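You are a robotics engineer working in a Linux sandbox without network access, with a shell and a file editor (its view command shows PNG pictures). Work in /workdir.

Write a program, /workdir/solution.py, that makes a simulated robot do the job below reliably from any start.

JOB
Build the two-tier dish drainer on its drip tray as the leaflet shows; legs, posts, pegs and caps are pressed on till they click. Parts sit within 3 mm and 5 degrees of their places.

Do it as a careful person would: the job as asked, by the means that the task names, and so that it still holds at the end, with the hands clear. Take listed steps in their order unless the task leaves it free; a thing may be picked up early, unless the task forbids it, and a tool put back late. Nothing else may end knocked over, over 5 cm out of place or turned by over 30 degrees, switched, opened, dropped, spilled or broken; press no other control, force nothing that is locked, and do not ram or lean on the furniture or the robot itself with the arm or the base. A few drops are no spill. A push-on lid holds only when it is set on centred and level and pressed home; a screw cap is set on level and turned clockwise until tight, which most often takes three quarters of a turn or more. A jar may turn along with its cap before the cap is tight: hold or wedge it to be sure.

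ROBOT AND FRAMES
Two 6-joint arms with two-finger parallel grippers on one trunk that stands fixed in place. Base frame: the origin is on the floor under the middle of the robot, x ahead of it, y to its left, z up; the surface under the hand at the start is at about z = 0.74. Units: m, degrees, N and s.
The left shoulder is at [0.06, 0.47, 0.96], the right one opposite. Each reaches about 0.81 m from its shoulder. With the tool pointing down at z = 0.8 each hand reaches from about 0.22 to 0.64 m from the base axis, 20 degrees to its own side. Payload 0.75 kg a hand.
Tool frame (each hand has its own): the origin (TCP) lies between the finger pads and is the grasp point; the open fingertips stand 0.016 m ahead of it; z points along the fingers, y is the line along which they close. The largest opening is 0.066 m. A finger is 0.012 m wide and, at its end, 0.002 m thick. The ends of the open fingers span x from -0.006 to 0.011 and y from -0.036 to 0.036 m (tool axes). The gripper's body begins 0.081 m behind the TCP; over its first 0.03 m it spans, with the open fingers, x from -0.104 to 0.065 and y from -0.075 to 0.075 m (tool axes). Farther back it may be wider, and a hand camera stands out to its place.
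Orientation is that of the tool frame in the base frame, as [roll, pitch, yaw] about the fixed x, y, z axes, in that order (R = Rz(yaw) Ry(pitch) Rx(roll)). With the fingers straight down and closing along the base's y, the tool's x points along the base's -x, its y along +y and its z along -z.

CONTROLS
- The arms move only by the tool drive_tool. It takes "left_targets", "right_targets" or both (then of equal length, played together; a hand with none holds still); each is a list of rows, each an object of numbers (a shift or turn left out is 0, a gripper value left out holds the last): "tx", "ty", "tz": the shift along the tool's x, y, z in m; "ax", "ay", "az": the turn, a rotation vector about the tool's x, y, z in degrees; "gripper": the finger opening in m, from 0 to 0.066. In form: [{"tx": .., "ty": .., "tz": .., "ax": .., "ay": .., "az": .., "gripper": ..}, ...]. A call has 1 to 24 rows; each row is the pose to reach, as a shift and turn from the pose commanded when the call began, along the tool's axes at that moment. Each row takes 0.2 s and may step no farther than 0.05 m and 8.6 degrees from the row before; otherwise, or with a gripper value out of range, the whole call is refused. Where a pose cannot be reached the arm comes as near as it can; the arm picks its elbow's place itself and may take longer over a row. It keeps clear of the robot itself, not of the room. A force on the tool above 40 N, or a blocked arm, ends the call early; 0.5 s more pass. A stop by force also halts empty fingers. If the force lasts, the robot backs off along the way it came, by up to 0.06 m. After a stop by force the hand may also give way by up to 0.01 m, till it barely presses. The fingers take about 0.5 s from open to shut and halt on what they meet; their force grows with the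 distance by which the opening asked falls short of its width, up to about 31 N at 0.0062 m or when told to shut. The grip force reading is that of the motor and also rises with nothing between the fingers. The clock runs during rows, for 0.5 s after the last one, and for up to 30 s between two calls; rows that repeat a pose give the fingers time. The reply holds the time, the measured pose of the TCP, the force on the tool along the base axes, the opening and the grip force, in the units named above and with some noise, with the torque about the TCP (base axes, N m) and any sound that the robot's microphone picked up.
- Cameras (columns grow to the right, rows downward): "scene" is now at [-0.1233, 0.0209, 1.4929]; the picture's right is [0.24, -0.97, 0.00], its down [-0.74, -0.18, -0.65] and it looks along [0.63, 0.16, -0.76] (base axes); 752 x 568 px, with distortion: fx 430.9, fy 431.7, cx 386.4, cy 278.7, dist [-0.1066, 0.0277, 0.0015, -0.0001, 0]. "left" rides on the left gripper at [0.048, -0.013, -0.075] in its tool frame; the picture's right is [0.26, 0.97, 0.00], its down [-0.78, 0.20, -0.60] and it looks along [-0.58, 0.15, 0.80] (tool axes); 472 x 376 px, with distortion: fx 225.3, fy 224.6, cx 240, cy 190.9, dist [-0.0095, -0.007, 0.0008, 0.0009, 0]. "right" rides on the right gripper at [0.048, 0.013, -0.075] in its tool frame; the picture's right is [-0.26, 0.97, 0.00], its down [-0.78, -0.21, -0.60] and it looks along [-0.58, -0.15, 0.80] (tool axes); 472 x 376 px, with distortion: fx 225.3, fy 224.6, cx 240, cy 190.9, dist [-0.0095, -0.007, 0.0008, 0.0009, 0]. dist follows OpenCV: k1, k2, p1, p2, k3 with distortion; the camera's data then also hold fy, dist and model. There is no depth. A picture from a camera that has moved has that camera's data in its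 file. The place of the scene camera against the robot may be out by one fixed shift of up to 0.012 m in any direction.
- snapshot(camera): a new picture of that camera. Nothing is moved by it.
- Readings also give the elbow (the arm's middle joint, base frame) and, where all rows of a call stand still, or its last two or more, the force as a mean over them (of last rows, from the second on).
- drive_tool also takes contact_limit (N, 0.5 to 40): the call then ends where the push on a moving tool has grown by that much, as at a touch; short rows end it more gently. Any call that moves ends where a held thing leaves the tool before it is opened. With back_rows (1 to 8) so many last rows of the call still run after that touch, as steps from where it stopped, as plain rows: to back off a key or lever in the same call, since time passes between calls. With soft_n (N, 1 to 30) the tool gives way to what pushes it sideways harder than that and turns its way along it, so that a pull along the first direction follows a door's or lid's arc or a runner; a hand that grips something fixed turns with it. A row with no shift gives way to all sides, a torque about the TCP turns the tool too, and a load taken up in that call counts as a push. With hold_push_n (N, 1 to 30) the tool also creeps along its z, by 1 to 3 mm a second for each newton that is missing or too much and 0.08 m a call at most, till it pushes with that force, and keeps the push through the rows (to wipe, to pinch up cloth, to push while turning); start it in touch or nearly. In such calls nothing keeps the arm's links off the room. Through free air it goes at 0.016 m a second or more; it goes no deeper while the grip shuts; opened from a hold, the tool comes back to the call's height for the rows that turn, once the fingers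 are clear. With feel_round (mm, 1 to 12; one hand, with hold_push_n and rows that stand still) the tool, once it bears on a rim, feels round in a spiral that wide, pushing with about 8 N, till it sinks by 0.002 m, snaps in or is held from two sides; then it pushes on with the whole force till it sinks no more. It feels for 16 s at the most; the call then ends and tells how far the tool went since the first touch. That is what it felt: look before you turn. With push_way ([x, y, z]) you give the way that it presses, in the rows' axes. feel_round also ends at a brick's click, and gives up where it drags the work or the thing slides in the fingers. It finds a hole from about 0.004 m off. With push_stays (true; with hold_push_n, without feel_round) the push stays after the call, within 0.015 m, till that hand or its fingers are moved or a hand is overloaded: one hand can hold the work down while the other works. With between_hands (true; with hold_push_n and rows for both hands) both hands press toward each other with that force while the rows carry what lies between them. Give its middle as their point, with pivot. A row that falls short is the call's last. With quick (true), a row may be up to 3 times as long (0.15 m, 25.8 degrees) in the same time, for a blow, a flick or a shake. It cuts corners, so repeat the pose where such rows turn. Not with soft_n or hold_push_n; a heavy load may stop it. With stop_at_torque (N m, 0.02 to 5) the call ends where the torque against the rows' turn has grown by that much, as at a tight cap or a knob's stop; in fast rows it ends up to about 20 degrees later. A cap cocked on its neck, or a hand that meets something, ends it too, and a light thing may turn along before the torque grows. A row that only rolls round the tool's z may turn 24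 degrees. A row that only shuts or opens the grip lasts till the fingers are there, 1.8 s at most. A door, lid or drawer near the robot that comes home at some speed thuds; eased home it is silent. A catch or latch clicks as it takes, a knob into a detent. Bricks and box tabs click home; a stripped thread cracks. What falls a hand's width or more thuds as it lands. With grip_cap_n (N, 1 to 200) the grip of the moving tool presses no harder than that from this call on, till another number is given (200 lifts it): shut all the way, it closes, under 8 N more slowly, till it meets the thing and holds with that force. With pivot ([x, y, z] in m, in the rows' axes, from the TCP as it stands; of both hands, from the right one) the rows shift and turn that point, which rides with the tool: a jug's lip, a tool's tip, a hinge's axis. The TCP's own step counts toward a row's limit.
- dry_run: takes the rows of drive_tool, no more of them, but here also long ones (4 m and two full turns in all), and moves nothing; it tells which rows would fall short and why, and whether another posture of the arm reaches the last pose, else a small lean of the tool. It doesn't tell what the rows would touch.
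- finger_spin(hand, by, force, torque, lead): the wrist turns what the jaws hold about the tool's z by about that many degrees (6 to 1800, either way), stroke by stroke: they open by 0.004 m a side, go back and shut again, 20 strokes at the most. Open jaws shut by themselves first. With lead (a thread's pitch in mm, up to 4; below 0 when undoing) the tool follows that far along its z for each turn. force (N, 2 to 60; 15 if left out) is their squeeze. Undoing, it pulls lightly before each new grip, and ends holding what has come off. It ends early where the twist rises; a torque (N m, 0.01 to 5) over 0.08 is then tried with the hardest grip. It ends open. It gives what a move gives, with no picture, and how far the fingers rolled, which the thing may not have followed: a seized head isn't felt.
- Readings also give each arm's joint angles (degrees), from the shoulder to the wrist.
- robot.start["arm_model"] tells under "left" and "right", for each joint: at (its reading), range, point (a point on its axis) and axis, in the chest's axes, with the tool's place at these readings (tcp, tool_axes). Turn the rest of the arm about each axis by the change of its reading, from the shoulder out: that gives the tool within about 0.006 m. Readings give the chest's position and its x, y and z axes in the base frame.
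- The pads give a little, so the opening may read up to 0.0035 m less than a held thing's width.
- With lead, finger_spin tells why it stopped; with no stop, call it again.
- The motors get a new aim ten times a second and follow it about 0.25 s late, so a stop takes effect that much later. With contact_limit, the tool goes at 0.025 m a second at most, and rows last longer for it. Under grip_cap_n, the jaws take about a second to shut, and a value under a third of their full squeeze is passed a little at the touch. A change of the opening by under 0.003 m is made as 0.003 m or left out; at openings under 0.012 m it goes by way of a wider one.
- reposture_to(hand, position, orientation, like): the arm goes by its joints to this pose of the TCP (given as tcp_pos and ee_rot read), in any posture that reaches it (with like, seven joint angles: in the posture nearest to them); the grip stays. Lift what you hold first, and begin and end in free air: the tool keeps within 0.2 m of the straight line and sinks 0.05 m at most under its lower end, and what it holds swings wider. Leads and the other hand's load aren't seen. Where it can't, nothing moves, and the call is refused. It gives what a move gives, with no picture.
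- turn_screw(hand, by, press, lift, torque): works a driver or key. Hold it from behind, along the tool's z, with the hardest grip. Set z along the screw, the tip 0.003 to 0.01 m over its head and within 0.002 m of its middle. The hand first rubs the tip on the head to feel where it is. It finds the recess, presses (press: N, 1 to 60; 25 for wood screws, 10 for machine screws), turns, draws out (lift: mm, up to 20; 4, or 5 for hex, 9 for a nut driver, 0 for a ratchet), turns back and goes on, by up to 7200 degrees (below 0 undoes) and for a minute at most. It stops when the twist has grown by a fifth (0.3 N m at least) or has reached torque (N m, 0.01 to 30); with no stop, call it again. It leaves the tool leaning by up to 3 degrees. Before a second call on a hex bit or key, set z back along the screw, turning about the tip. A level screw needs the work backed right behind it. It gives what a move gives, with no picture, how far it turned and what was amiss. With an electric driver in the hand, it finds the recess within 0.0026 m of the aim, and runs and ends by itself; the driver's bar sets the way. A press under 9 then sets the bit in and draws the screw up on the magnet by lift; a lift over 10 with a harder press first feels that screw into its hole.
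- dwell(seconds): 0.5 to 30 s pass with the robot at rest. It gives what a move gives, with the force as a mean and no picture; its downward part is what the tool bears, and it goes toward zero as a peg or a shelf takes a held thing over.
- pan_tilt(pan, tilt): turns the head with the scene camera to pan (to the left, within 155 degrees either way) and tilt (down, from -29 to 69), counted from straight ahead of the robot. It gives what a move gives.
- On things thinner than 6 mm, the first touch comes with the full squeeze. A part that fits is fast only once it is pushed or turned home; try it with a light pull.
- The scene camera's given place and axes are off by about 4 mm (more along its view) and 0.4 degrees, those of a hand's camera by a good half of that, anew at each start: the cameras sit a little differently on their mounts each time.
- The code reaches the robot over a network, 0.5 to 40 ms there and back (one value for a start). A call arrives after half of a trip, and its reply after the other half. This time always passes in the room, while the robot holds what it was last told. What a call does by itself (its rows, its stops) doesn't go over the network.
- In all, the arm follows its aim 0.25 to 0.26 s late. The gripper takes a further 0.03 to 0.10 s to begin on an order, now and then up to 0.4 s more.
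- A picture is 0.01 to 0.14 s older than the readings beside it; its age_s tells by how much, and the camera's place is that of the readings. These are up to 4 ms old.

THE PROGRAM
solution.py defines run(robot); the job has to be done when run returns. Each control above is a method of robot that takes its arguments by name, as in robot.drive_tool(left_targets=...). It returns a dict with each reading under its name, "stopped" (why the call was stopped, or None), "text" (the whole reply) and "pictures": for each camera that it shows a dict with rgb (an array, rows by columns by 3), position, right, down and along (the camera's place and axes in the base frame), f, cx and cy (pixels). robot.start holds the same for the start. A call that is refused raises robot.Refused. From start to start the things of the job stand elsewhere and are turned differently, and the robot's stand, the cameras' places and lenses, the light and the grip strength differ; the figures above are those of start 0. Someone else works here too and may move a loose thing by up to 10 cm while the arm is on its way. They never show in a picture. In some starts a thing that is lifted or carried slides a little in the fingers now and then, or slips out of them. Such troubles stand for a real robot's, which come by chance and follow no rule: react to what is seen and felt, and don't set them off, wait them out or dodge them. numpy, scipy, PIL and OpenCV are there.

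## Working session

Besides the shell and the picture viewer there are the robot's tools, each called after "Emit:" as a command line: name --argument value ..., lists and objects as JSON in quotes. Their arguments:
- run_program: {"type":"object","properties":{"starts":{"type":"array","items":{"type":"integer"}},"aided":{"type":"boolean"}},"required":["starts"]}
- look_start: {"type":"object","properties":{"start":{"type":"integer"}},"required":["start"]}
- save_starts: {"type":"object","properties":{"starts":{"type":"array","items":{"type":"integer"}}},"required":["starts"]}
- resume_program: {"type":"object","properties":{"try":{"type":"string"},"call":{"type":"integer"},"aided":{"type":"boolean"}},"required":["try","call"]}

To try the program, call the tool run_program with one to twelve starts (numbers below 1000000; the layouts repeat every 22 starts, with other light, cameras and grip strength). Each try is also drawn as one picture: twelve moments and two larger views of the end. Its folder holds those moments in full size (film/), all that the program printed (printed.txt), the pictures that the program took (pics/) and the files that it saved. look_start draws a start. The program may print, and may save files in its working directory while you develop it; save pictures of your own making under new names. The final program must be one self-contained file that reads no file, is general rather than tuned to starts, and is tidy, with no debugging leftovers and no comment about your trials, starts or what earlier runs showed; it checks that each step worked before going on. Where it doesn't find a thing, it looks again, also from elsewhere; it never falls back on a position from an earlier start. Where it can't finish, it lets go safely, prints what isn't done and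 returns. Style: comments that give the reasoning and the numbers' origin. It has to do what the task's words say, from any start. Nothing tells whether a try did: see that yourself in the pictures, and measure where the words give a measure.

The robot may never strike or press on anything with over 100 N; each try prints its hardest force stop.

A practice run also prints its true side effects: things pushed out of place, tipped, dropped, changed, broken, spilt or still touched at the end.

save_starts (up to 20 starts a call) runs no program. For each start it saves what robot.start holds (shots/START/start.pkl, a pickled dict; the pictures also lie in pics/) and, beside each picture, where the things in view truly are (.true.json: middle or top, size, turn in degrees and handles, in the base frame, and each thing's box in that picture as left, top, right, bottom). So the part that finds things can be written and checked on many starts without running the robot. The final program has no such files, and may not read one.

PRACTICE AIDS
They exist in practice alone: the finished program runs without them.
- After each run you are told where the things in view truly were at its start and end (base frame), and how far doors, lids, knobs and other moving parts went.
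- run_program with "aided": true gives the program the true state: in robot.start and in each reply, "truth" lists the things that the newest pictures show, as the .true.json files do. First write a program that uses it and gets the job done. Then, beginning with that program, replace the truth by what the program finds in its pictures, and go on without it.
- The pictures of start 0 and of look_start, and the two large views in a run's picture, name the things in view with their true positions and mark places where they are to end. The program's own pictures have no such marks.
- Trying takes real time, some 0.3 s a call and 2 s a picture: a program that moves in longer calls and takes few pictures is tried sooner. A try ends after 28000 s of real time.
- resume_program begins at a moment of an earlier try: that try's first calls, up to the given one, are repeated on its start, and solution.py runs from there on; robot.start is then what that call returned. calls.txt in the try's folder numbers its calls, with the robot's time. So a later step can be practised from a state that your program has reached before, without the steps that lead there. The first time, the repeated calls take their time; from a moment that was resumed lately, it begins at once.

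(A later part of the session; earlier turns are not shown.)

```bash
cd /workdir; cat src/i_plans.py src/j_eyes.py
```

```text
# ---------------------------------------------------------------- planning

def seats(points, z):
    return [pose(np.array([x, y, z]) * MM) for x, y in points]


RACK = CORNERS + (RACK_X, 0)
LOWER_Z = STUD_SEAT + LEG_RISE
UPPER_Z = LOWER_Z + TIER_RISE + POST_RISE
# The leaflet's steps 2 to 8, each with its seats in the tray's frame.
STEPS = {
    "leg": seats(RACK, STUD_SEAT), "plate tier": seats([(RACK_X, 0)], LOWER_Z), "cup": seats([(RING_X, 0)], TRAY_FLOOR),
    "post": seats(RACK, LOWER_Z + TIER_RISE), "glass tier": seats([(RACK_X, 0)], UPPER_Z),
    "peg": seats([(RACK_X + k * PEG_PITCH, 0) for k in (-1, 0, 1)], UPPER_Z + PEG_SEAT),
    "cap": seats(RACK, UPPER_Z + TIER_RISE + 0.8),
}
PRESSED = ("leg", "post", "peg", "cap")
ENTRY = 12.6 * MM   # spigots, and the cup's ring, rise this far over their seats
AWKWARD = 5.0   # a grasp that costs this much has a millimetre or a few degrees to spare
REGRASP = 6.0   # what it costs to put a part down and take it anew, against about 3 for a fair grasp


def holds(arms, world, kind, T, pressing=False):
    """The cost of each hold (an arm with a grasp) on a part at T."""
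    return np.concatenate([options(arm, world, kind, T, pressing).min(1) for arm in arms])


def free_places(world, kind):
    """[(cost, pose)] for resting a part on the open table; the more room round it, the cheaper."""
    ways = np.concatenate(attitudes(kind, 30 if is_round(kind) else 15)[:1 if kind in ("cap", "cup") else 2])
    pitch, least = (0.05, 0.025) if is_round(kind) else (0.03, 0.01)
    spots = grid(np.arange(0.28, 0.65, pitch), np.arange(-0.6, 0.61, pitch), [0])
    places = []
    for R in ways:
        T = shifted(at_rest(kind, R), spots)
        points = apply(T, SKINS[kind][::1 if is_round(kind) else 3])
        flat = points.reshape(-1, 3)
        room = (world.distance(flat) * world.clutter.over_wood(flat)).reshape(points.shape[:2]).min(1)
        # A standing post falls over easily.
        places += [(0.04 / r + 3 * (kind == "post" and R[2, 2] > 0.9), P) for r, P in zip(room, T) if r > least]
    return places


class Transfer:
    """Finds the ways to bring a loose thing somewhere else, if need be by way of places on the table."""

    def __init__(self, arms, world, thing):
        self.arms, self.world, self.thing, self.grasps = arms, world.without(thing), thing, GRASPS[thing.kind]
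        self.own = np.concatenate([self.grasps.costs + arm.mishaps[thing.kind] for arm in arms])
        self.first = self.own + holds(arms, self.world, thing.kind, thing.pose)

    def hold(self, h):
        return self.arms[h // len(self.grasps.costs)], h % len(self.grasps.costs)

    def aside(self, future, helps=lambda thing: True):
        """One move to a place where the thing `helps` and is easy to take again in the `future` world, or None."""
        kind, own = self.thing.kind, np.tile(self.grasps.costs - self.grasps.costs.min(), len(self.arms))
        both = self.world.plus(t for t in future.without(self.thing).things if t not in self.world.things)
        rated = []
        for cost, T in free_places(both, kind) if np.isfinite(self.first.min()) else ():
            rough = holds(self.arms, None, kind, T)
            cost += length(T[:2, 3] - self.thing.pose[:2, 3]) + (self.first + rough).min() + (own + rough).min()
            rated.append((cost, T))
        for _, T in sorted(rated, key=lambda r: r[0])[:20]:
            costs = self.first + holds(self.arms, self.world, kind, T)
            if np.isfinite(costs.min()) and (own + holds(self.arms, both, kind, T)).min() < AWKWARD - 1:
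                if helps(Thing(kind, T)):
                    return [(*self.hold(np.argmin(costs)), T)]
        return None

    def twist(self):
        """(arm, two tool poses in the thing's frame) that turn a lying thing toward a hand, or None.

        Far out the hand has to lean outward, and cannot take what lies across its way. Wide jaws
        that close askew turn the thing some way, and the hand then turns it on by 25 degrees.
        """
        thing, best = self.thing, (np.inf, None)
        grasps = inv(pose(thing.middle)) @ thing.pose @ self.grasps.poses.reshape(-1, 4, 4)
        for arm, side, skew in itertools.product(self.arms, (1, -1), (20, 30, 40, 50, 60)):
            first, second = (pose(thing.middle, turn("z", side * by)) @ grasps for by in (skew, skew + 25))
            costs = rate(arm, self.world.plus([thing]), first, WIDE) + rate(arm, self.world, second, WIDE) + skew / 15
            i = np.argmin(costs)
            if costs[i] < best[0]:
                best = costs[i], (arm, inv(thing.pose) @ np.array([first[i], second[i]]))
        return best[1]

    def way(self, last):
        """[(arm, grasp, place)] to end in a hold with the costs `last`, or None; place None is the goal."""
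        kind, count = self.thing.kind, len(self.first)
        if not np.isfinite(self.first.min() + last.min()):
            return None
        if (self.first + last).min() < self.first.min() + last.min() + REGRASP:
            return [(*self.hold(np.argmin(self.first + last)), None)]
        places = free_places(self.world, kind)
        rough = np.array([holds(self.arms, None, kind, T) for _, T in places]).reshape(-1, count)
        near = np.array([cost + length(T[:2, 3] - self.thing.pose[:2, 3]) for cost, T in places])
        # Nodes: start, goal, the holds as first taken, the holds as taken again, the places.
        first, again, rest = np.s_[2:2 + count], np.s_[2 + count:2 + 2 * count], np.s_[2 + 2 * count:]
        costs = np.full((2 + 2 * count + len(places),) * 2, np.inf)
        costs[0, first], costs[first, 1], costs[again, 1] = self.first, last, last
        costs[first, rest] = costs[again, rest] = rough.T + near + REGRASP
        costs[rest, again] = rough + self.own

        def check(i, j):
            if min(i, j) < 2:
                return costs[i, j]
            h, n = (min(i, j) - 2) % count, max(i, j) - 2 - 2 * count
            arm, k = self.hold(h)
            tools = places[n][1] @ self.grasps.poses[k]
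            return costs[i, j] - rough[n, h] + rate(arm, self.world, tools, self.grasps.widths[k]).min()

        nodes = cheapest(costs, check) or []
        return [(*self.hold((h - 2) % count), None if n == 1 else places[n - 2 - 2 * count][1])
                for h, n in zip(nodes[1::2], nodes[2::2])]
# ---------------------------------------------------------------- looking and moving

class Eyes:
    """Keeps the calibration and the things' places up to date, and moves the arms among them."""

    def __init__(self, robot):
        self.robot, self.pan = robot, None
        self.arms = [Arm(robot, "left"), Arm(robot, "right")]
        self.clutter = None
        self.forget()

    def forget(self):
        self.calibration = Calibration(self.arms)
        self.loose = []
        self.doubted = []   # what a closer look did not bear out
        self.built = []     # these count from the tray

    @property
    def drainer(self):
        return [Thing(part.kind, self.calibration.tray @ part.pose) for part in self.built]

    @property
    def world(self):
        return World(self.loose + self.drainer, self.clutter)

    def missing(self, kind):
        held = [arm.load for arm in self.arms if arm.load is not None]
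        return len(STEPS[kind]) - sum(t.kind == kind for t in self.loose + self.built + held)

    def travel(self, arm, goal, opening=None):
        """Takes the arm to these joints, with the other one out of the way."""
        for other in self.arms:
            if other is not arm:
                self.park(other)
        self.drive(arm, goal, opening)

    def drive(self, arm, goal, opening=None):
        """The less room there is, the slower."""
        width = arm.opening if opening is None else max(opening, arm.opening)
        for spare, pace in ((0.022, 1.0), (0.010, 0.5), (0.003, 0.25)):
            way = route(arm, self.world, arm.q, goal, width, spare)
            if way is not None:
                # The arm runs 0.25 s late and would cut corners, so it halts at each.
                return arm.follow(np.repeat(way, 2, 0)[:-1], opening, pace * (1 if arm.load is None else 0.7))
        raise Trouble(f"there is no way for the {arm.name} arm")

    def park(self, arm):
        """Out to the arm's own side, clear of the other arm and of the scene camera's view; a load stays over the table."""
        x, y, outward = (0.2, 0.66, 55) if arm.load is None else (0.4, 0.5, 5)
        goal = arm.joints(pose((x, y * arm.side, 1.05), turn("z", outward * arm.side) @ DOWN))
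        if np.abs(arm.q - goal).max() > 8:
            self.drive(arm, goal)

    def viewpoints(self, arm, targets, random):
        """Safe postures from which the hand camera sees one of these points each, from 0.19 to 0.36 m."""
        count, outward = len(targets), heading(targets - arm.origin)
        R = (turn("z", outward + random.uniform(-75, 75, count)) @ turn("y", random.uniform(-55, 5, count))
             @ DOWN @ turn("z", random.uniform(-140, 140, count)))
        # The camera aims with the part of its picture that lies beside the fingers.
        sight = arm.eye[:3, 3] + random.uniform(0.19, 0.36, (count, 1)) * unit((-0.35, 0.1 * arm.side, 1))
        q = arm.joints(pose(targets - (R @ sight[..., None])[..., 0], R))
        q = q[arm.room(q) > 8]
        return q[(self.world.slack(arm, q, WIDE, coarse=True) > 0.02) & (arm.tool_at(q)[:, 2, 3] > TABLE + 0.1)][:120]

    # ---- the drainer

    def fit_drainer(self, view, camera, play, in_the_way, tries=8):
        """Fits what is built so far to a picture; a fit that agrees with the calibration refines it."""
        expected, _, spread = self.calibration.expect(camera, play)
        fit = view.fit([(part.shape, part.pose) for part in self.built], expected, 2.25 * spread,
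                       blockers(view, in_the_way), tries)
        # Right fits find 0.6 to 0.8 of the edges, wrong ones about 0.2.
        fit.good = fit.share > 0.45 and fit.count > 60 and self.calibration.surprise(camera, play, fit) < 45
        if fit.good:
            self.calibration.surprise(camera, play, fit, update=True)
            view.pose = camera()
        return fit

    def see_drainer(self, arm, view):
        """The fit of the drainer in this hand's picture."""
        held = [] if arm.load is None else [Thing(arm.load.kind, arm.tool @ arm.load.pose)]
        return self.fit_drainer(view, lambda: arm.camera, self.calibration.play(arm.tool), self.loose + held,
                                40 if arm.views < 2 else 8)

    def calibrate(self, arm):
        """Looks at the tray from those postures that tell most about the arm's errors."""
        cal, random = self.calibration, np.random.default_rng(arm.looks)
        q = self.viewpoints(arm, apply(cal.tray, random.uniform(-1, 1, (1500, 3)) * (0.08, 0.03, 0)), random)
        slopes = [cal.slope(lambda: inv(arm.tool_at(r + arm.errors[:6]) @ arm.eye) @ cal.tray)[1] for r in q]
        plays = [cal.play(T) for T in arm.tool_at(q)]
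        failed, left = 0, list(range(len(q)))
        while arm.views < VIEWS:
            if failed == 3 or not left:
                self.forget()   # the tray has been moved, or an earlier fit was wrong
                raise Trouble(f"the {arm.name} camera does not find the tray")
            gains = np.array([np.linalg.slogdet(np.eye(6) + np.linalg.solve(plays[i], slopes[i] @ cal.spread @ slopes[i].T))[1]
                              for i in left])
            # Until one picture has been fitted the hand may be centimetres off, so it stays high.
            merit = gains - np.abs(q[left] - arm.q).max(1) / 200 if arm.views else arm.tool_at(q[left])[:, 2, 3]
            self.travel(arm, q[left.pop(np.argmax(merit))], WIDE)
            good = self.see_drainer(arm, arm.look()).good
            arm.views, failed = arm.views + good, failed + (not good)

    # ---- the table

    def scene(self, pan):
        """A picture of the scene camera, with the arms masked; the drainer is found in it anew."""
        if pan != self.pan:
            self.robot.pan_tilt(pan=pan, tilt=52)   # at this tilt it sees both edges of the table
            self.pan = pan
        view = View(self.robot.snapshot(camera="scene")["pictures"]["scene"])
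        given, cal = view.pose, self.calibration
        view.pose = cal.scene_camera(given)
        for arm in self.arms:
            for hull in arm.hulls():
                view.cover(apply(inv(view.pose), hull))

        def fitted():
            return self.fit_drainer(view, lambda: cal.scene_camera(given), spread_of(0.7 * MM, 0.15), self.loose)

        fit = fitted() if self.built else None
        if fit is None or not fit.good and fit.count > 200:
            tray = self.find_tray(view)
            if tray is not None:
                self.built = self.built or [Thing("tray", np.eye(4))]
                cal.place[:] = *tray[:2, 3], heading(tray[:3, 0])
                cal.loosen_tray(0.01, 2)
                fitted()
        return view

    def find_tray(self, view):
        """The tray's pose: bare by its colour, built upon by a wide search round where it stood."""
        if len(self.built) < 6:
            found = Search(view).find("tray", 1, [])
            return found[0].pose if found else None
        fit = view.fit([(part.shape, part.pose) for part in self.built], inv(view.pose) @ self.calibration.tray,
                       spread_of((0.04, 0.04, 0.001), (0.2, 0.2, 8)), tries=30)
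        return view.pose @ fit.pose if fit.share > 0.5 else None

    def take_stock(self, search, fallen=False):
        """Strikes out the loose things that a picture shows to be gone, and looks for all that are missing.

        fallen: small parts are also looked for in the tray and on the tiers.
        """
        self.loose = [t for t in self.loose if not search.misses(t, self.world.without(t).things)]
        things = self.drainer
        for support, kind in itertools.product([None] + [t for t in things if fallen and t.kind in FLOORS], STEPS):
            if self.missing(kind) and (support is None or is_round(kind)):
                self.loose += search.find(kind, self.missing(kind), self.loose + things, self.doubted, support)

    def survey(self):
        """Looks the table over with the arms out of the way, turning the head if something is missing."""
        for arm in self.arms:
            self.park(arm)
        searches = []
        for pan in (0, 25, -25):
            search = Search(self.scene(pan))
            if self.built:
                searches.append(search)
                self.take_stock(search)
                if len(self.built) == 1 and len(searches) == 1 and all(arm.load is None for arm in self.arms):
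                    self.clutter = Clutter(search, self.loose + self.drainer)
                if not any(map(self.missing, STEPS)):
                    return
        if not searches:
            raise Trouble("the tray is not to be seen")
        self.take_stock(searches[0], fallen=True)

    def search_closely(self, looks):
        """Looks for what is missing with the hand cameras, first where the scene camera cannot see."""
        spots = grid(np.arange(0.24, 0.8, 0.02), np.arange(-0.7, 0.71, 0.02), [TABLE + 0.01])
        spots = spots[self.world.distance(spots) > 5 * MM]
        tops = [apply(t.pose, grid((-0.1, 0, 0.1), (-0.05, 0.05), [0.03])) for t in self.drainer if t.kind in FLOORS]
        spots = np.vstack([spots] + tops)

        def in_sight(view, camera):
            seen = view.shows(apply(inv(camera), spots))
            for t in self.world.things:
                seen[seen] = ~t.shape.hides(apply(inv(t.pose), camera[:3, 3]), apply(inv(t.pose), spots[seen]), 3 * MM)
            return seen

        view, choices = self.scene(0), []
        worth = np.where(in_sight(view, view.pose), 1.0, 30.0)
        worth[-sum(map(len, tops)):] = 30.0
        for arm in self.arms:
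            random = np.random.default_rng(arm.looks)
            arm.grip(WIDE)
            view = arm.look()
            for q in self.viewpoints(arm, random.choice(spots, 1500, p=worth / worth.sum()), random):
                camera = arm.tool_at(q) @ arm.eye
                choices.append((arm, q, in_sight(view, camera) & (length(spots - camera[:3, 3]) < 0.42)))
        for _ in range(looks):
            if not any(map(self.missing, STEPS)):
                break
            arm, q, seen = max(choices, key=lambda choice: worth @ choice[2])
            worth[seen] /= 10
            self.travel(arm, q)
            self.take_stock(Search(arm.look()), fallen=True)

    # ---- close looks

    def see_loose(self, arm, thing):
        """Finds a loose thing near where it is thought to be."""
        search = Search(arm.look())
        # A post may stand on its board or beside it, and a fallen part lies on ribs or slats.
        exact = thing.kind != "post" and apply(thing.pose, thing.shape.corners)[:, 2].min() < TABLE + 3 * MM
        share, seen = search.refit(thing, self.world.without(thing).things, 5, 8, 0.8 if exact else 4)
        if share < 0.4 or search.misses(seen, []):
            self.loose.remove(thing)
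            self.doubted.append(thing)
            raise Trouble(f"the {thing.kind} is not where it was")
        thing.pose, thing.lead = seen.pose, seen.lead

    def see_load(self, arm, view):
        """Finds the held part, and tells whether it did; between flat pads it is far surer across them than along."""
        load, fits = arm.load, []
        for slip in (1, 4):
            spread = about(load.pose, PAD, (2 * slip, 0.7, 2 * slip), (1.2 * slip ** 0.5, 3 * slip, 1.2 * slip ** 0.5))
            fits.append(view.fit([(load.shape, np.eye(4))], inv(arm.eye) @ load.pose, spread))
            if fits[0].share > 0.6:
                break
        fit = max(fits, key=lambda f: f.share + 0.05 * (f is fits[0]))
        if fit.share > 0.35:
            load.pose = arm.eye @ fit.pose
        return fit.share > 0.35
```

```bash
cd /workdir; cat src/k_hands.py src/l_job.py
```

```text
# ---------------------------------------------------------------- handling

class Hands(Eyes):
    """Takes parts, puts them down and fits them."""

    def best_tool(self, arm, world, tools, width, pressing=False):
        costs = rate(arm, world, tools, width, pressing, give=1)
        costs += np.nan_to_num(np.abs(arm.joints(tools) - arm.q).max(1)) / 400
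        if not np.isfinite(costs.min()):
            raise Trouble(f"the {arm.name} hand has no room")
        return tools[np.argmin(costs)]

    def clear_of(self, arm, tool, thing):
        """The tool raised until the fingertips are well above the thing."""
        return arm.raised(tool, max(apply(thing.pose, thing.shape.corners)[:, 2].max() + 0.03 - tool[2, 3], HOVER))

    def close_on(self, arm, thing, grasp, width):
        """Looks at a thing from above, and closes the fingers at the best of these poses in its frame."""
        for look in range(4):
            tool = self.best_tool(arm, self.world.without(thing), thing.pose @ grasp, width)
            above = self.clear_of(arm, tool, thing)
            off = to_six(inv(above) @ arm.tool)
            if look and length(off[:3]) < 8 * MM and length(off[3:]) < 6 * DEG:
                break
            self.travel(arm, arm.joints(above), min(width + CLEAR, WIDE))
            self.see_loose(arm, thing)
        arm.settle(shifted(above, -0.008 * UP), 1.4 * MM)
        arm.slide(tool)
        if arm.settle(tool, 1.6 * MM) > 5 * MM:
            raise Trouble(f"the {arm.name} hand does not get down to the {thing.kind}")
        arm.grip(0)
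        return tool

    def take(self, arm, thing, k):
        grasps = GRASPS[thing.kind]
        width = grasps.widths[k]
        tool = self.close_on(arm, thing, grasps.poses[k], width)
        if not max(width - 6 * MM, width / 2) < arm.opening < width + 4 * MM:
            self.let_go(arm, thing, width)
            raise Trouble(f"the fingers did not close on the {thing.kind} as they should")
        # The jaws have squared and centred the part; along them it lies as it lay.
        off = (apply(inv(arm.tool) @ tool, PAD) - PAD) * (1, 0, 1)
        arm.load, arm.source = Thing(thing.kind, shifted(inv(tool) @ thing.pose, off)), thing.pose
        self.loose.remove(thing)
        arm.slide(arm.raised(arm.tool, HOVER))
        self.check_load(arm, arm.look())

    def check_load(self, arm, view):
        if not self.see_load(arm, view):
            raise Trouble(f"the {arm.load.kind} is not seen in the fingers")

    def let_go(self, arm, thing, width):
        arm.load = None
        arm.grip(min(width + CLEAR, WIDE))
        arm.slide(self.clear_of(arm, arm.tool, thing))

    def twist(self, arm, thing, tools):
        """Turns a lying thing where it lies; it has to be found anew afterwards."""
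        self.close_on(arm, thing, tools[:1], WIDE)
        self.loose.remove(thing)
        arm.slide(shifted(thing.pose @ tools[1], 1 * MM * UP))
        self.let_go(arm, thing, arm.opening + CLEAR)

    def bring_over(self, arm, T, pressing=False):
        """Carries the load to above pose T; returns the tool's pose for the load at T."""
        tools = T @ GRASPS[arm.load.kind].spins @ inv(arm.load.pose)
        tool = self.best_tool(arm, self.world, tools, arm.opening + 1 * MM, pressing)
        self.travel(arm, arm.joints(shifted(tool, HOVER * UP)))
        return tool

    def aligned(self, arm, T, near):
        """The tool's pose, nearest to `near`, that has the load at T."""
        load = arm.load.pose
        if is_round(arm.load.kind):
            R = swing(near[:3, :3] @ load[:3, 2], T[:3, 2]) @ near[:3, :3]
            return pose(T[:3, 3] - R @ load[:3, 3], R)
        return min(T @ GRASPS[arm.load.kind].spins @ inv(load), key=lambda tool: length(to_six(inv(near) @ tool)[3:]))

    def put_down(self, arm, T):
        """Rests the load on the table."""
        tool = self.bring_over(arm, T)
        self.see_load(arm, arm.look())
        tool = self.aligned(arm, T, tool)
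        if over_table(tool[None], arm.opening + CLEAR)[0] < -4 * MM:
            raise Trouble(f"the {arm.load.kind} has shifted in the fingers")
        arm.slide(shifted(tool, 5 * MM * UP))
        arm.settle(shifted(tool, 4 * MM * UP), 2 * MM)
        arm.slide(tool, pace=0.12, push=-1.5 * UP)
        self.loose.append(Thing(arm.load.kind, shifted(T, (arm.tool[:3, 3] - tool[:3, 3]) * (1, 1, 0)), lead=0.4))
        self.let_go(arm, self.loose[-1], arm.opening + 1 * MM)

    def put_away(self, arm):
        """Finds a place for the load as it is held now, one from which it is easy to take again."""
        self.see_load(arm, arm.look())
        kind, world, width = arm.load.kind, self.world, arm.opening + 1 * MM
        tools = GRASPS[kind].spins @ inv(arm.load.pose)
        places = [(cost + rate(arm, None, T @ tools, width).min(), T) for cost, T in free_places(world, kind)]
        rated = [(cost + rate(arm, world, T @ tools, width).min() + holds(self.arms, world, kind, T).min(), T)
                 for cost, T in sorted(places, key=lambda p: p[0])[:20]]
        self.put_down(arm, min(rated + [(1e3, arm.source)], key=lambda r: r[0])[1])

    # ---- fitting

    def line_up(self, arm, seat):
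        """Holds the load just over its spigots or ring; returns the seat's pose and the tool's for it."""
        pressed = arm.load.kind in PRESSED
        tool = self.bring_over(arm, self.calibration.tray @ seat, pressed)
        tray = self.calibration.tray
        for height, within in ((ENTRY + 6 * MM, 2 * MM), (ENTRY + 2.5 * MM, 0.9 * MM)):
            view = arm.look()
            self.check_load(arm, view)
            if pressed and length(apply(inv(arm.load.pose), PAD)[:2]) > 6 * MM:
                raise Trouble(f"the {arm.load.kind} has slid too far in the fingers to be pressed")
            fit = self.see_drainer(arm, view)
            if fit.good:
                tray = view.pose @ fit.pose   # as this hand sees it here, which takes out the last errors
            elif fit.count > 150:
                raise Trouble("the drainer is not where it was")
            tool = self.aligned(arm, tray @ seat, tool)
            if arm.tool[2, 3] > tool[2, 3] + height + 8 * MM:
                arm.slide(shifted(tool, height * UP))
            arm.settle(shifted(tool, height * UP), within, apply(inv(tool), (tray @ seat)[:3, 3]))
        return tray @ seat, tool

    def height(self, arm, T):
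        """How far the load is above pose T; a tier by its highest corner."""
        points = np.zeros((1, 3)) if is_round(arm.load.kind) else np.c_[CORNERS * MM, np.zeros(4)]
        return apply(inv(T) @ arm.tool @ arm.load.pose, points)[:, 2].max()

    def push(self, arm, T, tool, force):
        """Pushes the load toward T. Aimed only a little ahead, the hand is not pulled sideways by the part."""
        ahead = arm.tool[2, 3] - np.clip(self.height(arm, T), 0, 4 * MM)
        arm.slide(shifted(tool, (ahead - tool[2, 3]) * UP), pace=0.15, push=-force * UP)
        if not arm.clicked:
            self.see_load(arm, arm.look())

    def feed(self, arm, T, tool):
        """Lowers the load onto its spigots; returns the tool's pose for which it went on, or None.

        The chamfers catch it from about 1.7 mm off. If it lands on top, it is tried round about.
        """
        for offset in [np.zeros(3), *2 * MM * level(np.array([0, 180, 60, 240, 120, 300]))]:
            aim = shifted(tool, offset)
            if offset.any():
                arm.settle(shifted(aim, (ENTRY + 2.5 * MM) * UP), 1.2 * MM)
            arm.slide(shifted(aim, (ENTRY - 4 * MM) * UP), pace=0.12)
            for force in (2, 3.5):
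                self.push(arm, T, aim, force)
                if self.height(arm, T) < ENTRY - 5 * MM:
                    return aim
            arm.slide(shifted(aim, (ENTRY + 3 * MM) * UP), pace=0.12)
        return None

    def press(self, arm, T, tool):
        """Pushes harder and harder; true if the load clicks or, where it is only set on, gets home."""
        pressed = arm.load.kind in PRESSED
        for force in (3, 3, 6, 9, 12, 16, 20, 25, 30) if pressed else (2, 3, 4, 6, 8):
            if arm.clicked if pressed else self.height(arm, T) < 1 * MM:
                break
            # A part can turn between the pads, and stays as it leans when it clicks: the hand sets it upright.
            lean = (arm.tool @ arm.load.pose)[:3, 2] * (1, 1, 0)
            if pressed and length(lean) > 1.2 * DEG:
                tool = shifted(tool, -0.8 * lean * max(apply(inv(arm.load.pose), PAD)[2] - 6 * MM, 0))
            elif pressed and force == 3:
                continue
            self.push(arm, T, tool, force)
        arm.follow([arm.q], push=0 * UP)
        return arm.clicked if pressed else self.height(arm, T) < 4 * MM

    def fit_on(self, arm, seat):
        """Sets the load on its seat, presses it home and checks how it sits."""
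        kind = arm.load.kind
        for _ in range(2):
            T, tool = self.line_up(arm, seat)
            arm.clicked = False
            entered = self.feed(arm, T, tool)
            if entered is not None and self.press(arm, T, entered):
                break
            arm.slide(arm.raised(tool, HOVER), pace=0.12)
        else:
            raise Trouble(f"the {kind} does not go home")
        self.built.append(Thing(kind, seat))
        self.calibration.loosen_tray(0.4 * MM, 0.1)   # the tray may have given way a little
        self.let_go(arm, Thing(kind, T), arm.opening + 1 * MM)
        self.check_seat(arm)

    def check_seat(self, arm):
        """Measures the last part against the drainer; one that is gone or sits badly counts as loose again."""
        view, part = arm.look(), self.built.pop()
        thing = Thing(part.kind, self.calibration.tray @ part.pose)
        fit = view.fit([(part.shape, np.eye(4))], inv(view.pose) @ thing.pose,
                       spread_of((1.5 * MM, 1.5 * MM, 5 * MM), 2), blockers(view, self.drainer))
        seen = Thing(part.kind, view.pose @ fit.pose)
        if fit.share < 0.3 and fit.count > 30:
            raise Trouble(f"the {part.kind} has not stayed on its seat")
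        # One sleeve on top of its spigot, or the cup on its ring, is 12 mm too high.
        if part.kind not in PRESSED and apply(inv(thing.pose) @ seen.pose, part.shape.corners * (1, 1, 0))[:, 2].max() > 5 * MM:
            self.loose.append(seen)
            raise Trouble(f"the {part.kind} does not sit right")
        self.built.append(part)
# ---------------------------------------------------------------- the job

MOVES, TROUBLES = 12, 30   # so many moves without a part being fitted, or troubles in all, end the work


class Job(Hands):
    """Goes through the leaflet's steps, and decides what is moved where."""

    def __init__(self, robot):
        super().__init__(robot)
        self.prepared = set()   # the steps for which all that they would shut in has been fetched
        self.idle = 0           # moves since a part was last fitted

    def open_seats(self, kind):
        return [seat for seat in STEPS[kind] if not any(part.pose is seat for part in self.built)]

    def world_at(self, kind, filled=False):
        """The world as it will be when the step with this kind of part begins, or with its seats `filled`."""
        order = list(STEPS)
        earlier = order[:order.index(kind)]
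        coming = [Thing(k, self.calibration.tray @ seat) for k in earlier + [kind] * filled for seat in self.open_seats(k)]
        return World([t for t in self.loose if t.kind not in earlier] + self.drainer + coming, self.clutter)

    def move(self, thing, moves, seat=None):
        """Makes the first of these moves; if it fails, grasps like that one cost more from then on."""
        arm, k, place = moves[0]
        try:
            self.take(arm, thing, k)
            if place is None:
                self.fit_on(arm, seat)
                self.idle = 0
            else:
                self.put_down(arm, place)
        except Trouble:
            grasps = GRASPS[thing.kind]
            alike = (np.abs(grasps.leans - grasps.leans[k]) < 10) & (length(grasps.points - grasps.points[k]) < 10)
            arm.mishaps[thing.kind] += 0.8 * alike
            raise
        return True

    def turn_toward(self, transfer):
        """Turns a lying thing that no hand can take as it lies."""
        twist = transfer.twist() if abs(transfer.thing.pose[2, 2]) < 0.5 else None
        if twist is not None:
            self.twist(twist[0], transfer.thing, twist[1])
            self.survey()
        return twist is not None

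    def fetch_early(self, kind):
        """Frees a part that is out of reach, or a later one that the drainer would shut in; false if none."""
        for thing in self.loose:
            future = self.world_at(thing.kind)
            if Transfer(self.arms, future, thing).first.min() - GRASPS[thing.kind].costs.min() < AWKWARD:
                continue
            transfer = Transfer(self.arms, self.world, thing)
            moves = transfer.aside(future) if thing.kind != kind else None
            if moves:
                return self.move(thing, moves)
            if not np.isfinite(transfer.first.min()) and self.turn_toward(transfer):
                return True
        self.prepared.add(kind)
        return False

    def fit_next(self, kind):
        """Takes a part of this kind to a seat, or one move on the way there; false if there is no way."""
        world, tray = self.world, self.calibration.tray
        # The far seats come first: the hands would have to reach them over the near parts.
        seats = sorted(self.open_seats(kind), key=lambda seat: -(tray @ seat)[0, 3])
        transfers = [Transfer(self.arms, world, thing) for thing in self.loose if thing.kind == kind]
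        lasts = [holds(self.arms, world, kind, tray @ seat, kind in PRESSED) for seat in seats]
        costs = np.array([[min((t.first + last).min(), t.first.min() + last.min() + 2 * REGRASP, 1e3)
                           for t in transfers] for last in lasts]).reshape(len(seats), -1)
        for j, t in enumerate(transfers):   # so do the parts that the others would shut in
            later = Transfer(self.arms, self.world_at(kind, filled=True), t.thing).first.min()
            costs[:, j] += np.arange(len(seats)) * (min(later, 20) - min(t.first.min(), 20))
        pairs = list(zip(*linear_sum_assignment(costs)))
        for i, j in pairs + [pair for pair in np.ndindex(costs.shape) if pair not in pairs]:
            moves = transfers[j].way(lasts[i])
            if moves:
                return self.move(transfers[j].thing, moves, seats[i])
        return False

    def make_room(self, kind):
        """Moves aside whatever keeps the hands from a part of this kind or from its seats; false if nothing does."""
        parts = [t for t in self.loose if t.kind == kind]
        seats = [self.calibration.tray @ seat for seat in self.open_seats(kind)]

        def access(world):
            return (sum(np.isfinite(holds(self.arms, world.without(t), kind, t.pose).min()) for t in parts)
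                    + sum(np.isfinite(holds(self.arms, world, kind, T, kind in PRESSED).min()) for T in seats))

        now = access(self.world)
        for thing in self.loose:
            rest = self.world.without(thing)
            if access(rest) > now:
                moves = Transfer(self.arms, self.world, thing).aside(self.world, lambda t: access(rest.plus([t])) > now)
                if moves:
                    return self.move(thing, moves)
        return False

    def advance(self, kind):
        """Makes one move toward the step with this kind of part."""
        self.idle += 1
        self.take_stock(Search(self.scene(0)))
        if not any(t.kind == kind for t in self.loose):
            self.survey()
            self.search_closely(8)
        if not (kind not in self.prepared and self.fetch_early(kind) or self.fit_next(kind)
                or self.fetch_early(kind) or self.make_room(kind)):
            self.loose, self.doubted = [t for t in self.loose if t.kind != kind], []   # they are to be found anew
            self.idle += 3
            raise Trouble(f"no {kind} can be brought to its seat")

    def recover(self):
        """From wherever the arms are: hands empty and out of the way, and everything found."""
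        for arm in self.arms:
            if arm.aim is None:
                arm.reset_aim()
            if arm.load is None and arm.reply[arm.name + "_finger_force"] > 8:
                arm.grip(min(arm.opening + 2 * CLEAR, WIDE))
            if arm.tool[2, 3] < TABLE + 0.27:   # the finished drainer is 0.24 m high
                arm.slide(arm.raised(arm.tool, HOVER))
            if arm.unsure:
                arm.reset_aim()
        self.survey()
        for arm in self.arms:
            if arm.load is not None:
                self.put_away(arm)
        if min(arm.views for arm in self.arms) < VIEWS:
            for arm in self.arms:
                self.calibrate(arm)
            self.loose = []   # with the scene camera calibrated too, everything is found better
            self.survey()
        if any(map(self.missing, STEPS)):
            self.search_closely(4)

    def undone(self):
        return {kind: len(self.open_seats(kind)) for kind in STEPS if self.open_seats(kind)}

    def work(self):
        for _ in range(TROUBLES):
            try:
                self.recover()
                while self.undone() and self.idle < MOVES:
                    self.advance(next(iter(self.undone())))
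                for arm in self.arms:
                    self.park(arm)
                return
            except (Trouble, self.robot.Refused) as trouble:
                print(f"Looking the work over: {trouble}")
```

Emit:
run_program --starts '[67,68,69,72,74]' --aided true

```text
start 67: the program ran to its end; ended at 1477 s after 873 calls; force stops 0; side effects: dr cap0 on the floor; picture: runs/022_start67/film.png
truly, at the start (base frame, m): drip tray middle [0.507, -0.033, 0.751], turned -92.0 degrees; cutlery cup middle [0.729, -0.276, 0.783], turned 9.0 degrees; plate tier middle [0.406, 0.343, 0.761], turned 22.0 degrees; glass tier middle [0.58, -0.55, 0.761], turned -10.0 degrees; short leg middle [0.31, -0.01, 0.75], turned -10.0 degrees; long post middle [0.604, 0.396, 0.801], turned -89.0 degrees; corner cap middle [0.351, -0.134, 0.751], turned 37.0 degrees; short leg middle [0.64, 0.067, 0.75], turned -161.0 degrees; long post middle [0.605, 0.338, 0.801], turned -89.0 degrees; corner cap middle [0.586, -0.363, 0.751], turned -35.0 degrees; short leg middle [0.313, 0.166, 0.75], turned 22.0 degrees; long post middle [0.606, 0.28, 0.801], turned -89.0 degrees; corner cap middle [0.668, -0.136, 0.751], turned -166.0 degrees; short leg middle [0.506, 0.184, 0.75], turned -68.0 degrees; long post middle [0.606, 0.222, 0.801], turned -89.0 degrees; corner cap middle [0.292, 0.042, 0.751], turned 72.0 degrees
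truly, at the end (base frame, m): drip tray middle [0.505, -0.031, 0.751], turned -92.0 degrees; cutlery cup middle [0.501, -0.155, 0.789], turned 68.0 degrees; plate tier middle [0.506, 0.004, 0.801], turned -92.0 degrees; glass tier middle [0.506, 0.004, 0.926], turned 88.0 degrees; short leg middle [0.567, -0.108, 0.771], turned -113.0 degrees; long post middle [0.445, 0.116, 0.864], turned -152.0 degrees; short leg middle [0.444, 0.116, 0.771], turned -158.0 degrees; long post middle [0.567, -0.108, 0.864], turned -166.0 degrees; corner cap middle [0.567, -0.108, 0.946], turned 20.0 degrees; short leg middle [0.574, 0.112, 0.771], turned -172.0 degrees; long post middle [0.574, 0.112, 0.864], turned -119.0 degrees; corner cap middle [0.445, 0.117, 0.946], turned -136.0 degrees; short leg middle [0.437, -0.104, 0.771], turned 146.0 degrees; long post middle [0.437, -0.104, 0.864], turned -95.0 degrees; corner cap middle [0.575, 0.112, 0.946], turned 155.0 degrees; drying peg middle [0.507, 0.07, 0.946], turned -162.0 degrees
1052 Looking the work over: the cap slipped out of the right hand
1184 Looking the work over: no cap can be brought to its seat
1314 Looking the work over: no cap can be brought to its seat
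1427 Looking the work over: no cap can be brought to its seat
1477 built 17 of 18, cpu 162

start 68: the program ran to its end; ended at 1149 s after 692 calls; force stops 0; side effects: none; picture: runs/022_start68/film.png
truly, at the start (base frame, m): drip tray middle [0.458, 0.064, 0.751], turned -92.0 degrees; cutlery cup middle [0.623, -0.184, 0.783], turned -49.0 degrees; plate tier middle [0.405, 0.412, 0.761], turned 12.0 degrees; glass tier middle [0.477, -0.282, 0.761], turned -91.0 degrees; short leg middle [0.616, 0.065, 0.75], turned 6.0 degrees; long post middle [0.656, 0.467, 0.801], turned -96.0 degrees; corner cap middle [0.264, 0.189, 0.751], turned -162.0 degrees; short leg middle [0.323, 0.251, 0.75], turned -43.0 degrees; long post middle [0.651, 0.409, 0.801], turned -96.0 degrees; corner cap middle [0.317, -0.121, 0.751], turned -169.0 degrees; short leg middle [0.279, -0.052, 0.75], turned -163.0 degrees; long post middle [0.645, 0.351, 0.801], turned -96.0 degrees; corner cap middle [0.348, -0.167, 0.751], turned -80.0 degrees; short leg middle [0.295, 0.105, 0.75], turned 44.0 degrees; long post middle [0.639, 0.294, 0.801], turned -96.0 degrees; corner cap middle [0.285, 0.031, 0.751], turned -131.0 degrees
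truly, at the end (base frame, m): drip tray middle [0.455, 0.067, 0.751], turned -92.0 degrees; cutlery cup middle [0.451, -0.057, 0.789], turned -21.0 degrees; plate tier middle [0.456, 0.103, 0.801], turned -92.0 degrees; glass tier middle [0.457, 0.103, 0.926], turned -92.0 degrees; short leg middle [0.394, 0.214, 0.771], turned 38.0 degrees; long post middle [0.388, -0.005, 0.864], turned -158.0 degrees; corner cap middle [0.525, 0.211, 0.946], turned -98.0 degrees; long post middle [0.525, 0.211, 0.864], turned -133.0 degrees; corner cap middle [0.518, -0.009, 0.946], turned -128.0 degrees; short leg middle [0.388, -0.006, 0.771], turned 167.0 degrees; long post middle [0.395, 0.215, 0.864], turned -158.0 degrees; corner cap middle [0.388, -0.005, 0.946], turned -121.0 degrees; short leg middle [0.524, 0.21, 0.771], turned 70.0 degrees; long post middle [0.518, -0.009, 0.864], turned -133.0 degrees; corner cap middle [0.395, 0.215, 0.946], turned -82.0 degrees; drying peg middle [0.457, 0.103, 0.945], turned -93.0 degrees
747 Looking the work over: there is no way for the right arm
782 Looking the work over: there is no way for the right arm
815 Looking the work over: there is no way for the right arm
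844 Looking the work over: there is no way for the right arm
1149 built 18 of 18, cpu 153

start 69: the program ran to its end; ended at 1275 s after 738 calls; force stops 0; side effects: none; picture: runs/022_start69/film.png
truly, at the start (base frame, m): drip tray middle [0.49, -0.03, 0.751], turned -90.0 degrees; cutlery cup middle [0.661, -0.331, 0.783], turned 60.0 degrees; plate tier middle [0.442, 0.294, 0.761], turned -93.0 degrees; glass tier middle [0.599, -0.536, 0.761], turned -1.0 degrees; short leg middle [0.337, 0.117, 0.75], turned -81.0 degrees; long post middle [0.63, 0.382, 0.801], turned -102.0 degrees; corner cap middle [0.648, -0.052, 0.751], turned -34.0 degrees; short leg middle [0.28, 0.167, 0.75], turned -66.0 degrees; long post middle [0.618, 0.325, 0.801], turned -102.0 degrees; corner cap middle [0.41, -0.37, 0.751], turned 146.0 degrees; short leg middle [0.296, -0.022, 0.75], turned -161.0 degrees; long post middle [0.605, 0.268, 0.801], turned -102.0 degrees; corner cap middle [0.325, -0.155, 0.751], turned -109.0 degrees; short leg middle [0.305, 0.28, 0.75], turned -175.0 degrees; long post middle [0.593, 0.212, 0.801], turned -102.0 degrees; corner cap middle [0.578, -0.265, 0.751], turned 180.0 degrees
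truly, at the end (base frame, m): drip tray middle [0.49, -0.032, 0.751], turned -90.0 degrees; cutlery cup middle [0.49, -0.157, 0.789], turned 101.0 degrees; plate tier middle [0.491, 0.003, 0.801], turned 90.0 degrees; glass tier middle [0.491, 0.004, 0.926], turned 90.0 degrees; short leg middle [0.425, -0.107, 0.771], turned 139.0 degrees; long post middle [0.556, 0.113, 0.864], turned -123.0 degrees; corner cap middle [0.426, 0.114, 0.946], turned 85.0 degrees; short leg middle [0.555, -0.107, 0.771], turned 168.0 degrees; long post middle [0.426, 0.113, 0.864], turned -120.0 degrees; corner cap middle [0.556, -0.106, 0.946], turned 89.0 degrees; short leg middle [0.425, 0.113, 0.771], turned -142.0 degrees; long post middle [0.556, -0.107, 0.864], turned 37.0 degrees; corner cap middle [0.556, 0.114, 0.946], turned -65.0 degrees; short leg middle [0.555, 0.113, 0.771], turned -171.0 degrees; long post middle [0.426, -0.107, 0.864], turned -155.0 degrees; corner cap middle [0.426, -0.106, 0.946], turned -149.0 degrees
353 Looking the work over: the leg is not where it was
435 Looking the work over: the left hand has no room
785 Looking the work over: no post can be brought to its seat
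812 Looking the work over: the left arm stopped: stopped in row 1 (left hand): the held thing left the tool; the commanded pose is now the measured one
1275 built 18 of 18, cpu 179

start 72: the program ran to its end; ended at 410 s after 203 calls; force stops 0; side effects: none; picture: runs/022_start72/film.png
truly, at the start (base frame, m): drip tray middle [0.484, -0.135, 0.751], turned -93.0 degrees; cutlery cup middle [0.633, -0.183, 0.783], turned 112.0 degrees; plate tier middle [0.457, 0.174, 0.761], turned -90.0 degrees; glass tier middle [0.483, -0.499, 0.761], turned -92.0 degrees; short leg middle [0.308, 0.19, 0.75], turned -166.0 degrees; long post middle [0.634, 0.283, 0.801], turned -86.0 degrees; corner cap middle [0.344, -0.391, 0.751], turned -142.0 degrees; short leg middle [0.334, 0.04, 0.75], turned 142.0 degrees; long post middle [0.639, 0.225, 0.801], turned -86.0 degrees; corner cap middle [0.351, -0.127, 0.751], turned -95.0 degrees; short leg middle [0.33, -0.027, 0.75], turned 178.0 degrees; long post middle [0.643, 0.168, 0.801], turned -86.0 degrees; corner cap middle [0.287, -0.128, 0.751], turned 152.0 degrees; short leg middle [0.309, -0.27, 0.75], turned 167.0 degrees; long post middle [0.648, 0.11, 0.801], turned -86.0 degrees; corner cap middle [0.331, -0.073, 0.751], turned -94.0 degrees
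truly, at the end (base frame, m): drip tray middle [0.481, -0.137, 0.751], turned -92.0 degrees; cutlery cup middle [0.633, -0.183, 0.783], turned 112.0 degrees; plate tier middle [0.457, 0.174, 0.761], turned -90.0 degrees; glass tier middle [0.483, -0.499, 0.761], turned -92.0 degrees; short leg middle [0.528, -0.039, 0.757], turned -61.0 degrees; long post middle [0.634, 0.283, 0.801], turned -86.0 degrees; corner cap middle [0.344, -0.391, 0.751], turned -142.0 degrees; short leg middle [0.422, 0.011, 0.771], turned 96.0 degrees; long post middle [0.639, 0.225, 0.801], turned -86.0 degrees; corner cap middle [0.351, -0.127, 0.751], turned -95.0 degrees; short leg middle [0.552, 0.005, 0.771], turned -124.0 degrees; long post middle [0.643, 0.168, 0.801], turned -86.0 degrees; corner cap middle [0.287, -0.128, 0.751], turned 152.0 degrees; short leg middle [0.413, -0.209, 0.771], turned 168.0 degrees; long post middle [0.648, 0.11, 0.801], turned -86.0 degrees; corner cap middle [0.331, -0.073, 0.751], turned -94.0 degrees
173 Looking the work over: the leg is not where it was
239 Looking the work over: the leg slipped out of the right hand
346 Looking the work over: no leg can be brought to its seat
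375 Looking the work over: no leg can be brought to its seat
396 Looking the work over: no leg can be brought to its seat
410 built 3 of 18, cpu 105

start 74: the program ran to its end; ended at 1228 s after 757 calls; force stops 0; side effects: none; picture: runs/022_start74/film.png
truly, at the start (base frame, m): drip tray middle [0.513, 0.077, 0.751], turned -91.0 degrees; cutlery cup middle [0.576, -0.351, 0.783], turned -180.0 degrees; plate tier middle [0.44, 0.392, 0.761], turned -90.0 degrees; glass tier middle [0.397, -0.369, 0.761], turned 117.0 degrees; short leg middle [0.368, 0.024, 0.75], turned 4.0 degrees; long post middle [0.568, 0.467, 0.801], turned -83.0 degrees; corner cap middle [0.334, -0.188, 0.751], turned 3.0 degrees; short leg middle [0.3, 0.352, 0.75], turned 54.0 degrees; long post middle [0.575, 0.41, 0.801], turned -83.0 degrees; corner cap middle [0.282, -0.13, 0.751], turned 94.0 degrees; short leg middle [0.292, 0.14, 0.75], turned 94.0 degrees; long post middle [0.582, 0.352, 0.801], turned -83.0 degrees; corner cap middle [0.456, -0.135, 0.751], turned 147.0 degrees; short leg middle [0.317, 0.248, 0.75], turned -51.0 degrees; long post middle [0.588, 0.295, 0.801], turned -83.0 degrees; corner cap middle [0.365, 0.141, 0.751], turned -125.0 degrees
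truly, at the end (base frame, m): drip tray middle [0.51, 0.079, 0.751], turned -92.0 degrees; cutlery cup middle [0.507, -0.046, 0.789], turned 158.0 degrees; plate tier middle [0.511, 0.114, 0.801], turned -92.0 degrees; glass tier middle [0.512, 0.114, 0.926], turned -92.0 degrees; short leg middle [0.443, 0.005, 0.771], turned 76.0 degrees; long post middle [0.449, 0.226, 0.864], turned -94.0 degrees; corner cap middle [0.574, 0.002, 0.946], turned -56.0 degrees; short leg middle [0.449, 0.225, 0.771], turned -143.0 degrees; long post middle [0.573, 0.002, 0.864], turned -157.0 degrees; corner cap middle [0.58, 0.222, 0.946], turned 163.0 degrees; long post middle [0.579, 0.222, 0.864], turned -85.0 degrees; corner cap middle [0.444, 0.006, 0.946], turned 141.0 degrees; short leg middle [0.579, 0.222, 0.771], turned -153.0 degrees; long post middle [0.443, 0.006, 0.864], turned -94.0 degrees; corner cap middle [0.45, 0.226, 0.946], turned -131.0 degrees; drying peg middle [0.51, 0.048, 0.945], turned -141.0 degrees
146 Looking the work over: the leg is not where it was
755 Looking the work over: the glass tier does not go home
857 Looking the work over: the left arm stopped: out of reach
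1228 built 18 of 18, cpu 157
```

```bash
cd /workdir/runs; grep -n -v "^ *[0-9]* *[0-9.]*   fit" 022_start67/log.txt | awk -F: '1' | grep -n "slipped" ; awk '$2>1015 && $2<1190' 022_start67/log.txt | cut -c1-220
```

```text
297:553:650 1051.6 PRINT Looking the work over: the cap slipped out of the right hand
623 1016.6   fit 245 cap share 0.97 n 52 off [-0.1 -0.1  0.4  0.1  0.1  0. ] 0.1s
623 1016.6  load open 22.9 F 26 truth- [ 1.4 -3.3  1.4] tilt 1
623 1016.6   fit 246 cap share 0.73 n 361 off [ 0.3 -0.9 -0.5  0.1 -0.1  0.1] 0.2s
625 1018.3   fit 247 cap share 0.91 n 53 off [-0.  -0.2  0.3 -0.1  0.  -0. ] 0.1s
625 1018.3  load open 22.9 F 25 truth- [ 1.5 -2.6  1.7] tilt 1
625 1018.3   fit 248 cap share 0.69 n 382 off [ 1.4 -2.3  0.3 -0.4 -0.3 -0.1] 0.2s
629 1026.1    start q [ 51.1  49.2  41.1  23.8  51.1 144.1] at [ 0.3 -0.3 14.6] axis [ 0. -0.] F [-3.5 -3.7 -0.9] open 22.7
632 1028.9   fit 249 cap share 0.94 n 52 off [-0.5 -1.5  1.8 -2.5  0.7 -0. ] 0.1s
632 1028.9    push 2 at [1.5 0.6 1.3] axis [-2.9 -0.5] F [-0.6 -0.1  1. ] open 22.7
634 1030.3   fit 250 cap share 0.92 n 53 off [-0.4 -0.4  0.5 -1.3  1.  -0. ] 0.1s
634 1030.3    push 3 at [1.4 0.5 1.4] axis [-3.9 -0.3] F [-1.7 -1.8  6.5] open 22.7
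636 1031.5   fit 251 cap share 0.95 n 53 off [ 0.2 -0.1 -0.  -0.3 -0.6 -0. ] 0.1s
636 1031.5    push 3 at [1.4 0.7 1.4] axis [-4. -1.] F [-1.1 -0.9  6.8] open 22.7
637 1033.0    [drive_tool] None | heard: snap
637 1033.0    push 6 at [1.5 0.9 0.6] axis [-3.8 -1.1] F [-0.7 -0.4 11.5] open 22.7
638 1034.1  pressed True
641 1037.1   fit 252 cap share 0.98 n 57 off [-0.7 -0.5 -2.  -0.4 -0.5 -0. ] 0.1s
641 1037.1  SEAT cap [-0.7 -0.5 -2.  -0.4 -0.5 -0. ] truth- [ 1.1 -1.8 -0.2] tilt 0
641 1037.1 STATE 641
642 1037.1   fit 253 cap share 0.57 n 861 off [ 0.1  0.2  0.3 -0.   0.1  0. ] 0.2s
642 1037.1 ===== MOVE cap [ 352.3 -131.7  750.5] axis [-0.  0.  1.] right lean 12 at [0, 0, 10] to seat [ 75.  -65.  195.7]
644 1043.6   fit 254 cap share 0.88 n 96 off [ 0.2 -1.3 -1.9 -0.1 -0.3  0.2] 0.1s
644 1043.6  loose [ 352.4 -133.1  748.5] hd 167 lead 0.00 truth- [-1.4 -0.9  2.5] tilt 0
647 1048.0  closed 22.9 off [ 0.7  0.4  0.9 -0.3  0.  -0.2] q [ 53.7  37.4  96.1 -16.6  48.  104.8]
649 1050.0   fit 255 cap share 0.95 n 55 off [ 0.2 -0.5  1.4 -1.3 -1.6 -0. ] 0.1s
649 1050.0  load open 22.9 F 25 truth- [-1.1 -1.2  0.9] tilt 0
650 1051.6    [drive_tool] stopped in row 5 (right hand): the held thing left the tool; the commanded pose is now the measured one | stopped in row 5 (right hand): the held thing left the tool; the commanded pose is now 
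650 1051.6 PRINT Looking the work over: the cap slipped out of the right hand
651 1052.3    [reposture_to] None | heard: thud, thud, thud
655 1059.7   fit 256 cap share 0.63 n 1778 off [-0.1 -0.1  0.7 -0.1 -0.1 -0.2] 0.3s
655 1059.7 stock 0s {} {'cap': 1}
657 1061.3   fit 257 cap share 0.65 n 1705 off [ 0.2 -1.8  2.1 -0.1 -0.1 -0. ] 0.3s
657 1061.3 stock 0s {} {'cap': 1}
659 1063.2   fit 258 cap share 0.62 n 1761 off [ 0.  -0.4  0.6 -0.2 -0.  -0.1] 0.3s
659 1063.2 stock 0s {} {'cap': 1}
659 1063.2 stock 0s {'fallen': True} {'cap': 1}
659 1063.2 ===== SEARCH 4
661 1065.0   fit 259 cap share 0.63 n 1777 off [-0.2 -0.1  0.9 -0.  -0.  -0.1] 0.2s
668 1075.4 stock 0s {'fallen': True} {'cap': 1}
672 1087.7 stock 0s {'fallen': True} {'cap': 1}
675 1094.2 stock 0s {'fallen': True} {'cap': 1}
678 1100.7 stock 0s {'fallen': True} {'cap': 1}
678 1100.7 STATE 678
679 1100.7   fit 260 cap share 0.62 n 1775 off [-0.  -0.1  0.8 -0.  -0.  -0.1] 0.3s
679 1100.7 stock 0s {} {'cap': 1}
681 1106.0   fit 261 cap share 0.62 n 1778 off [-0.1 -0.   0.6 -0.   0.  -0.1] 0.3s
681 1106.0 stock 0s {} {'cap': 1}
683 1107.6   fit 262 cap share 0.63 n 1709 off [-0.1 -0.3  1.1 -0.1 -0.   0. ] 0.3s
683 1107.6 stock 0s {} {'cap': 1}
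685 1109.6   fit 263 cap share 0.62 n 1761 off [ 0.1 -0.4  0.4 -0.2 -0.  -0.1] 0.3s
685 1109.6 stock 0s {} {'cap': 1}
685 1109.6 stock 0s {'fallen': True} {'cap': 1}
685 1109.6 ===== SEARCH 8
687 1111.3   fit 264 cap share 0.62 n 1778 off [-0.2 -0.3  0.6 -0.   0.  -0.1] 0.3s
694 1120.5 stock 0s {'fallen': True} {'cap': 1}
698 1131.8 stock 0s {'fallen': True} {'cap': 1}
701 1140.7 stock 0s {'fallen': True} {'cap': 1}
704 1147.6 stock 0s {'fallen': True} {'cap': 1}
708 1158.3 stock 0s {'fallen': True} {'cap': 1}
713 1172.6 stock 0s {'fallen': True} {'cap': 1}
715 1177.5 stock 0s {'fallen': True} {'cap': 1}
718 1183.8 stock 0s {'fallen': True} {'cap': 1}
718 1183.8 PRINT Looking the work over: no cap can be brought to its seat
```

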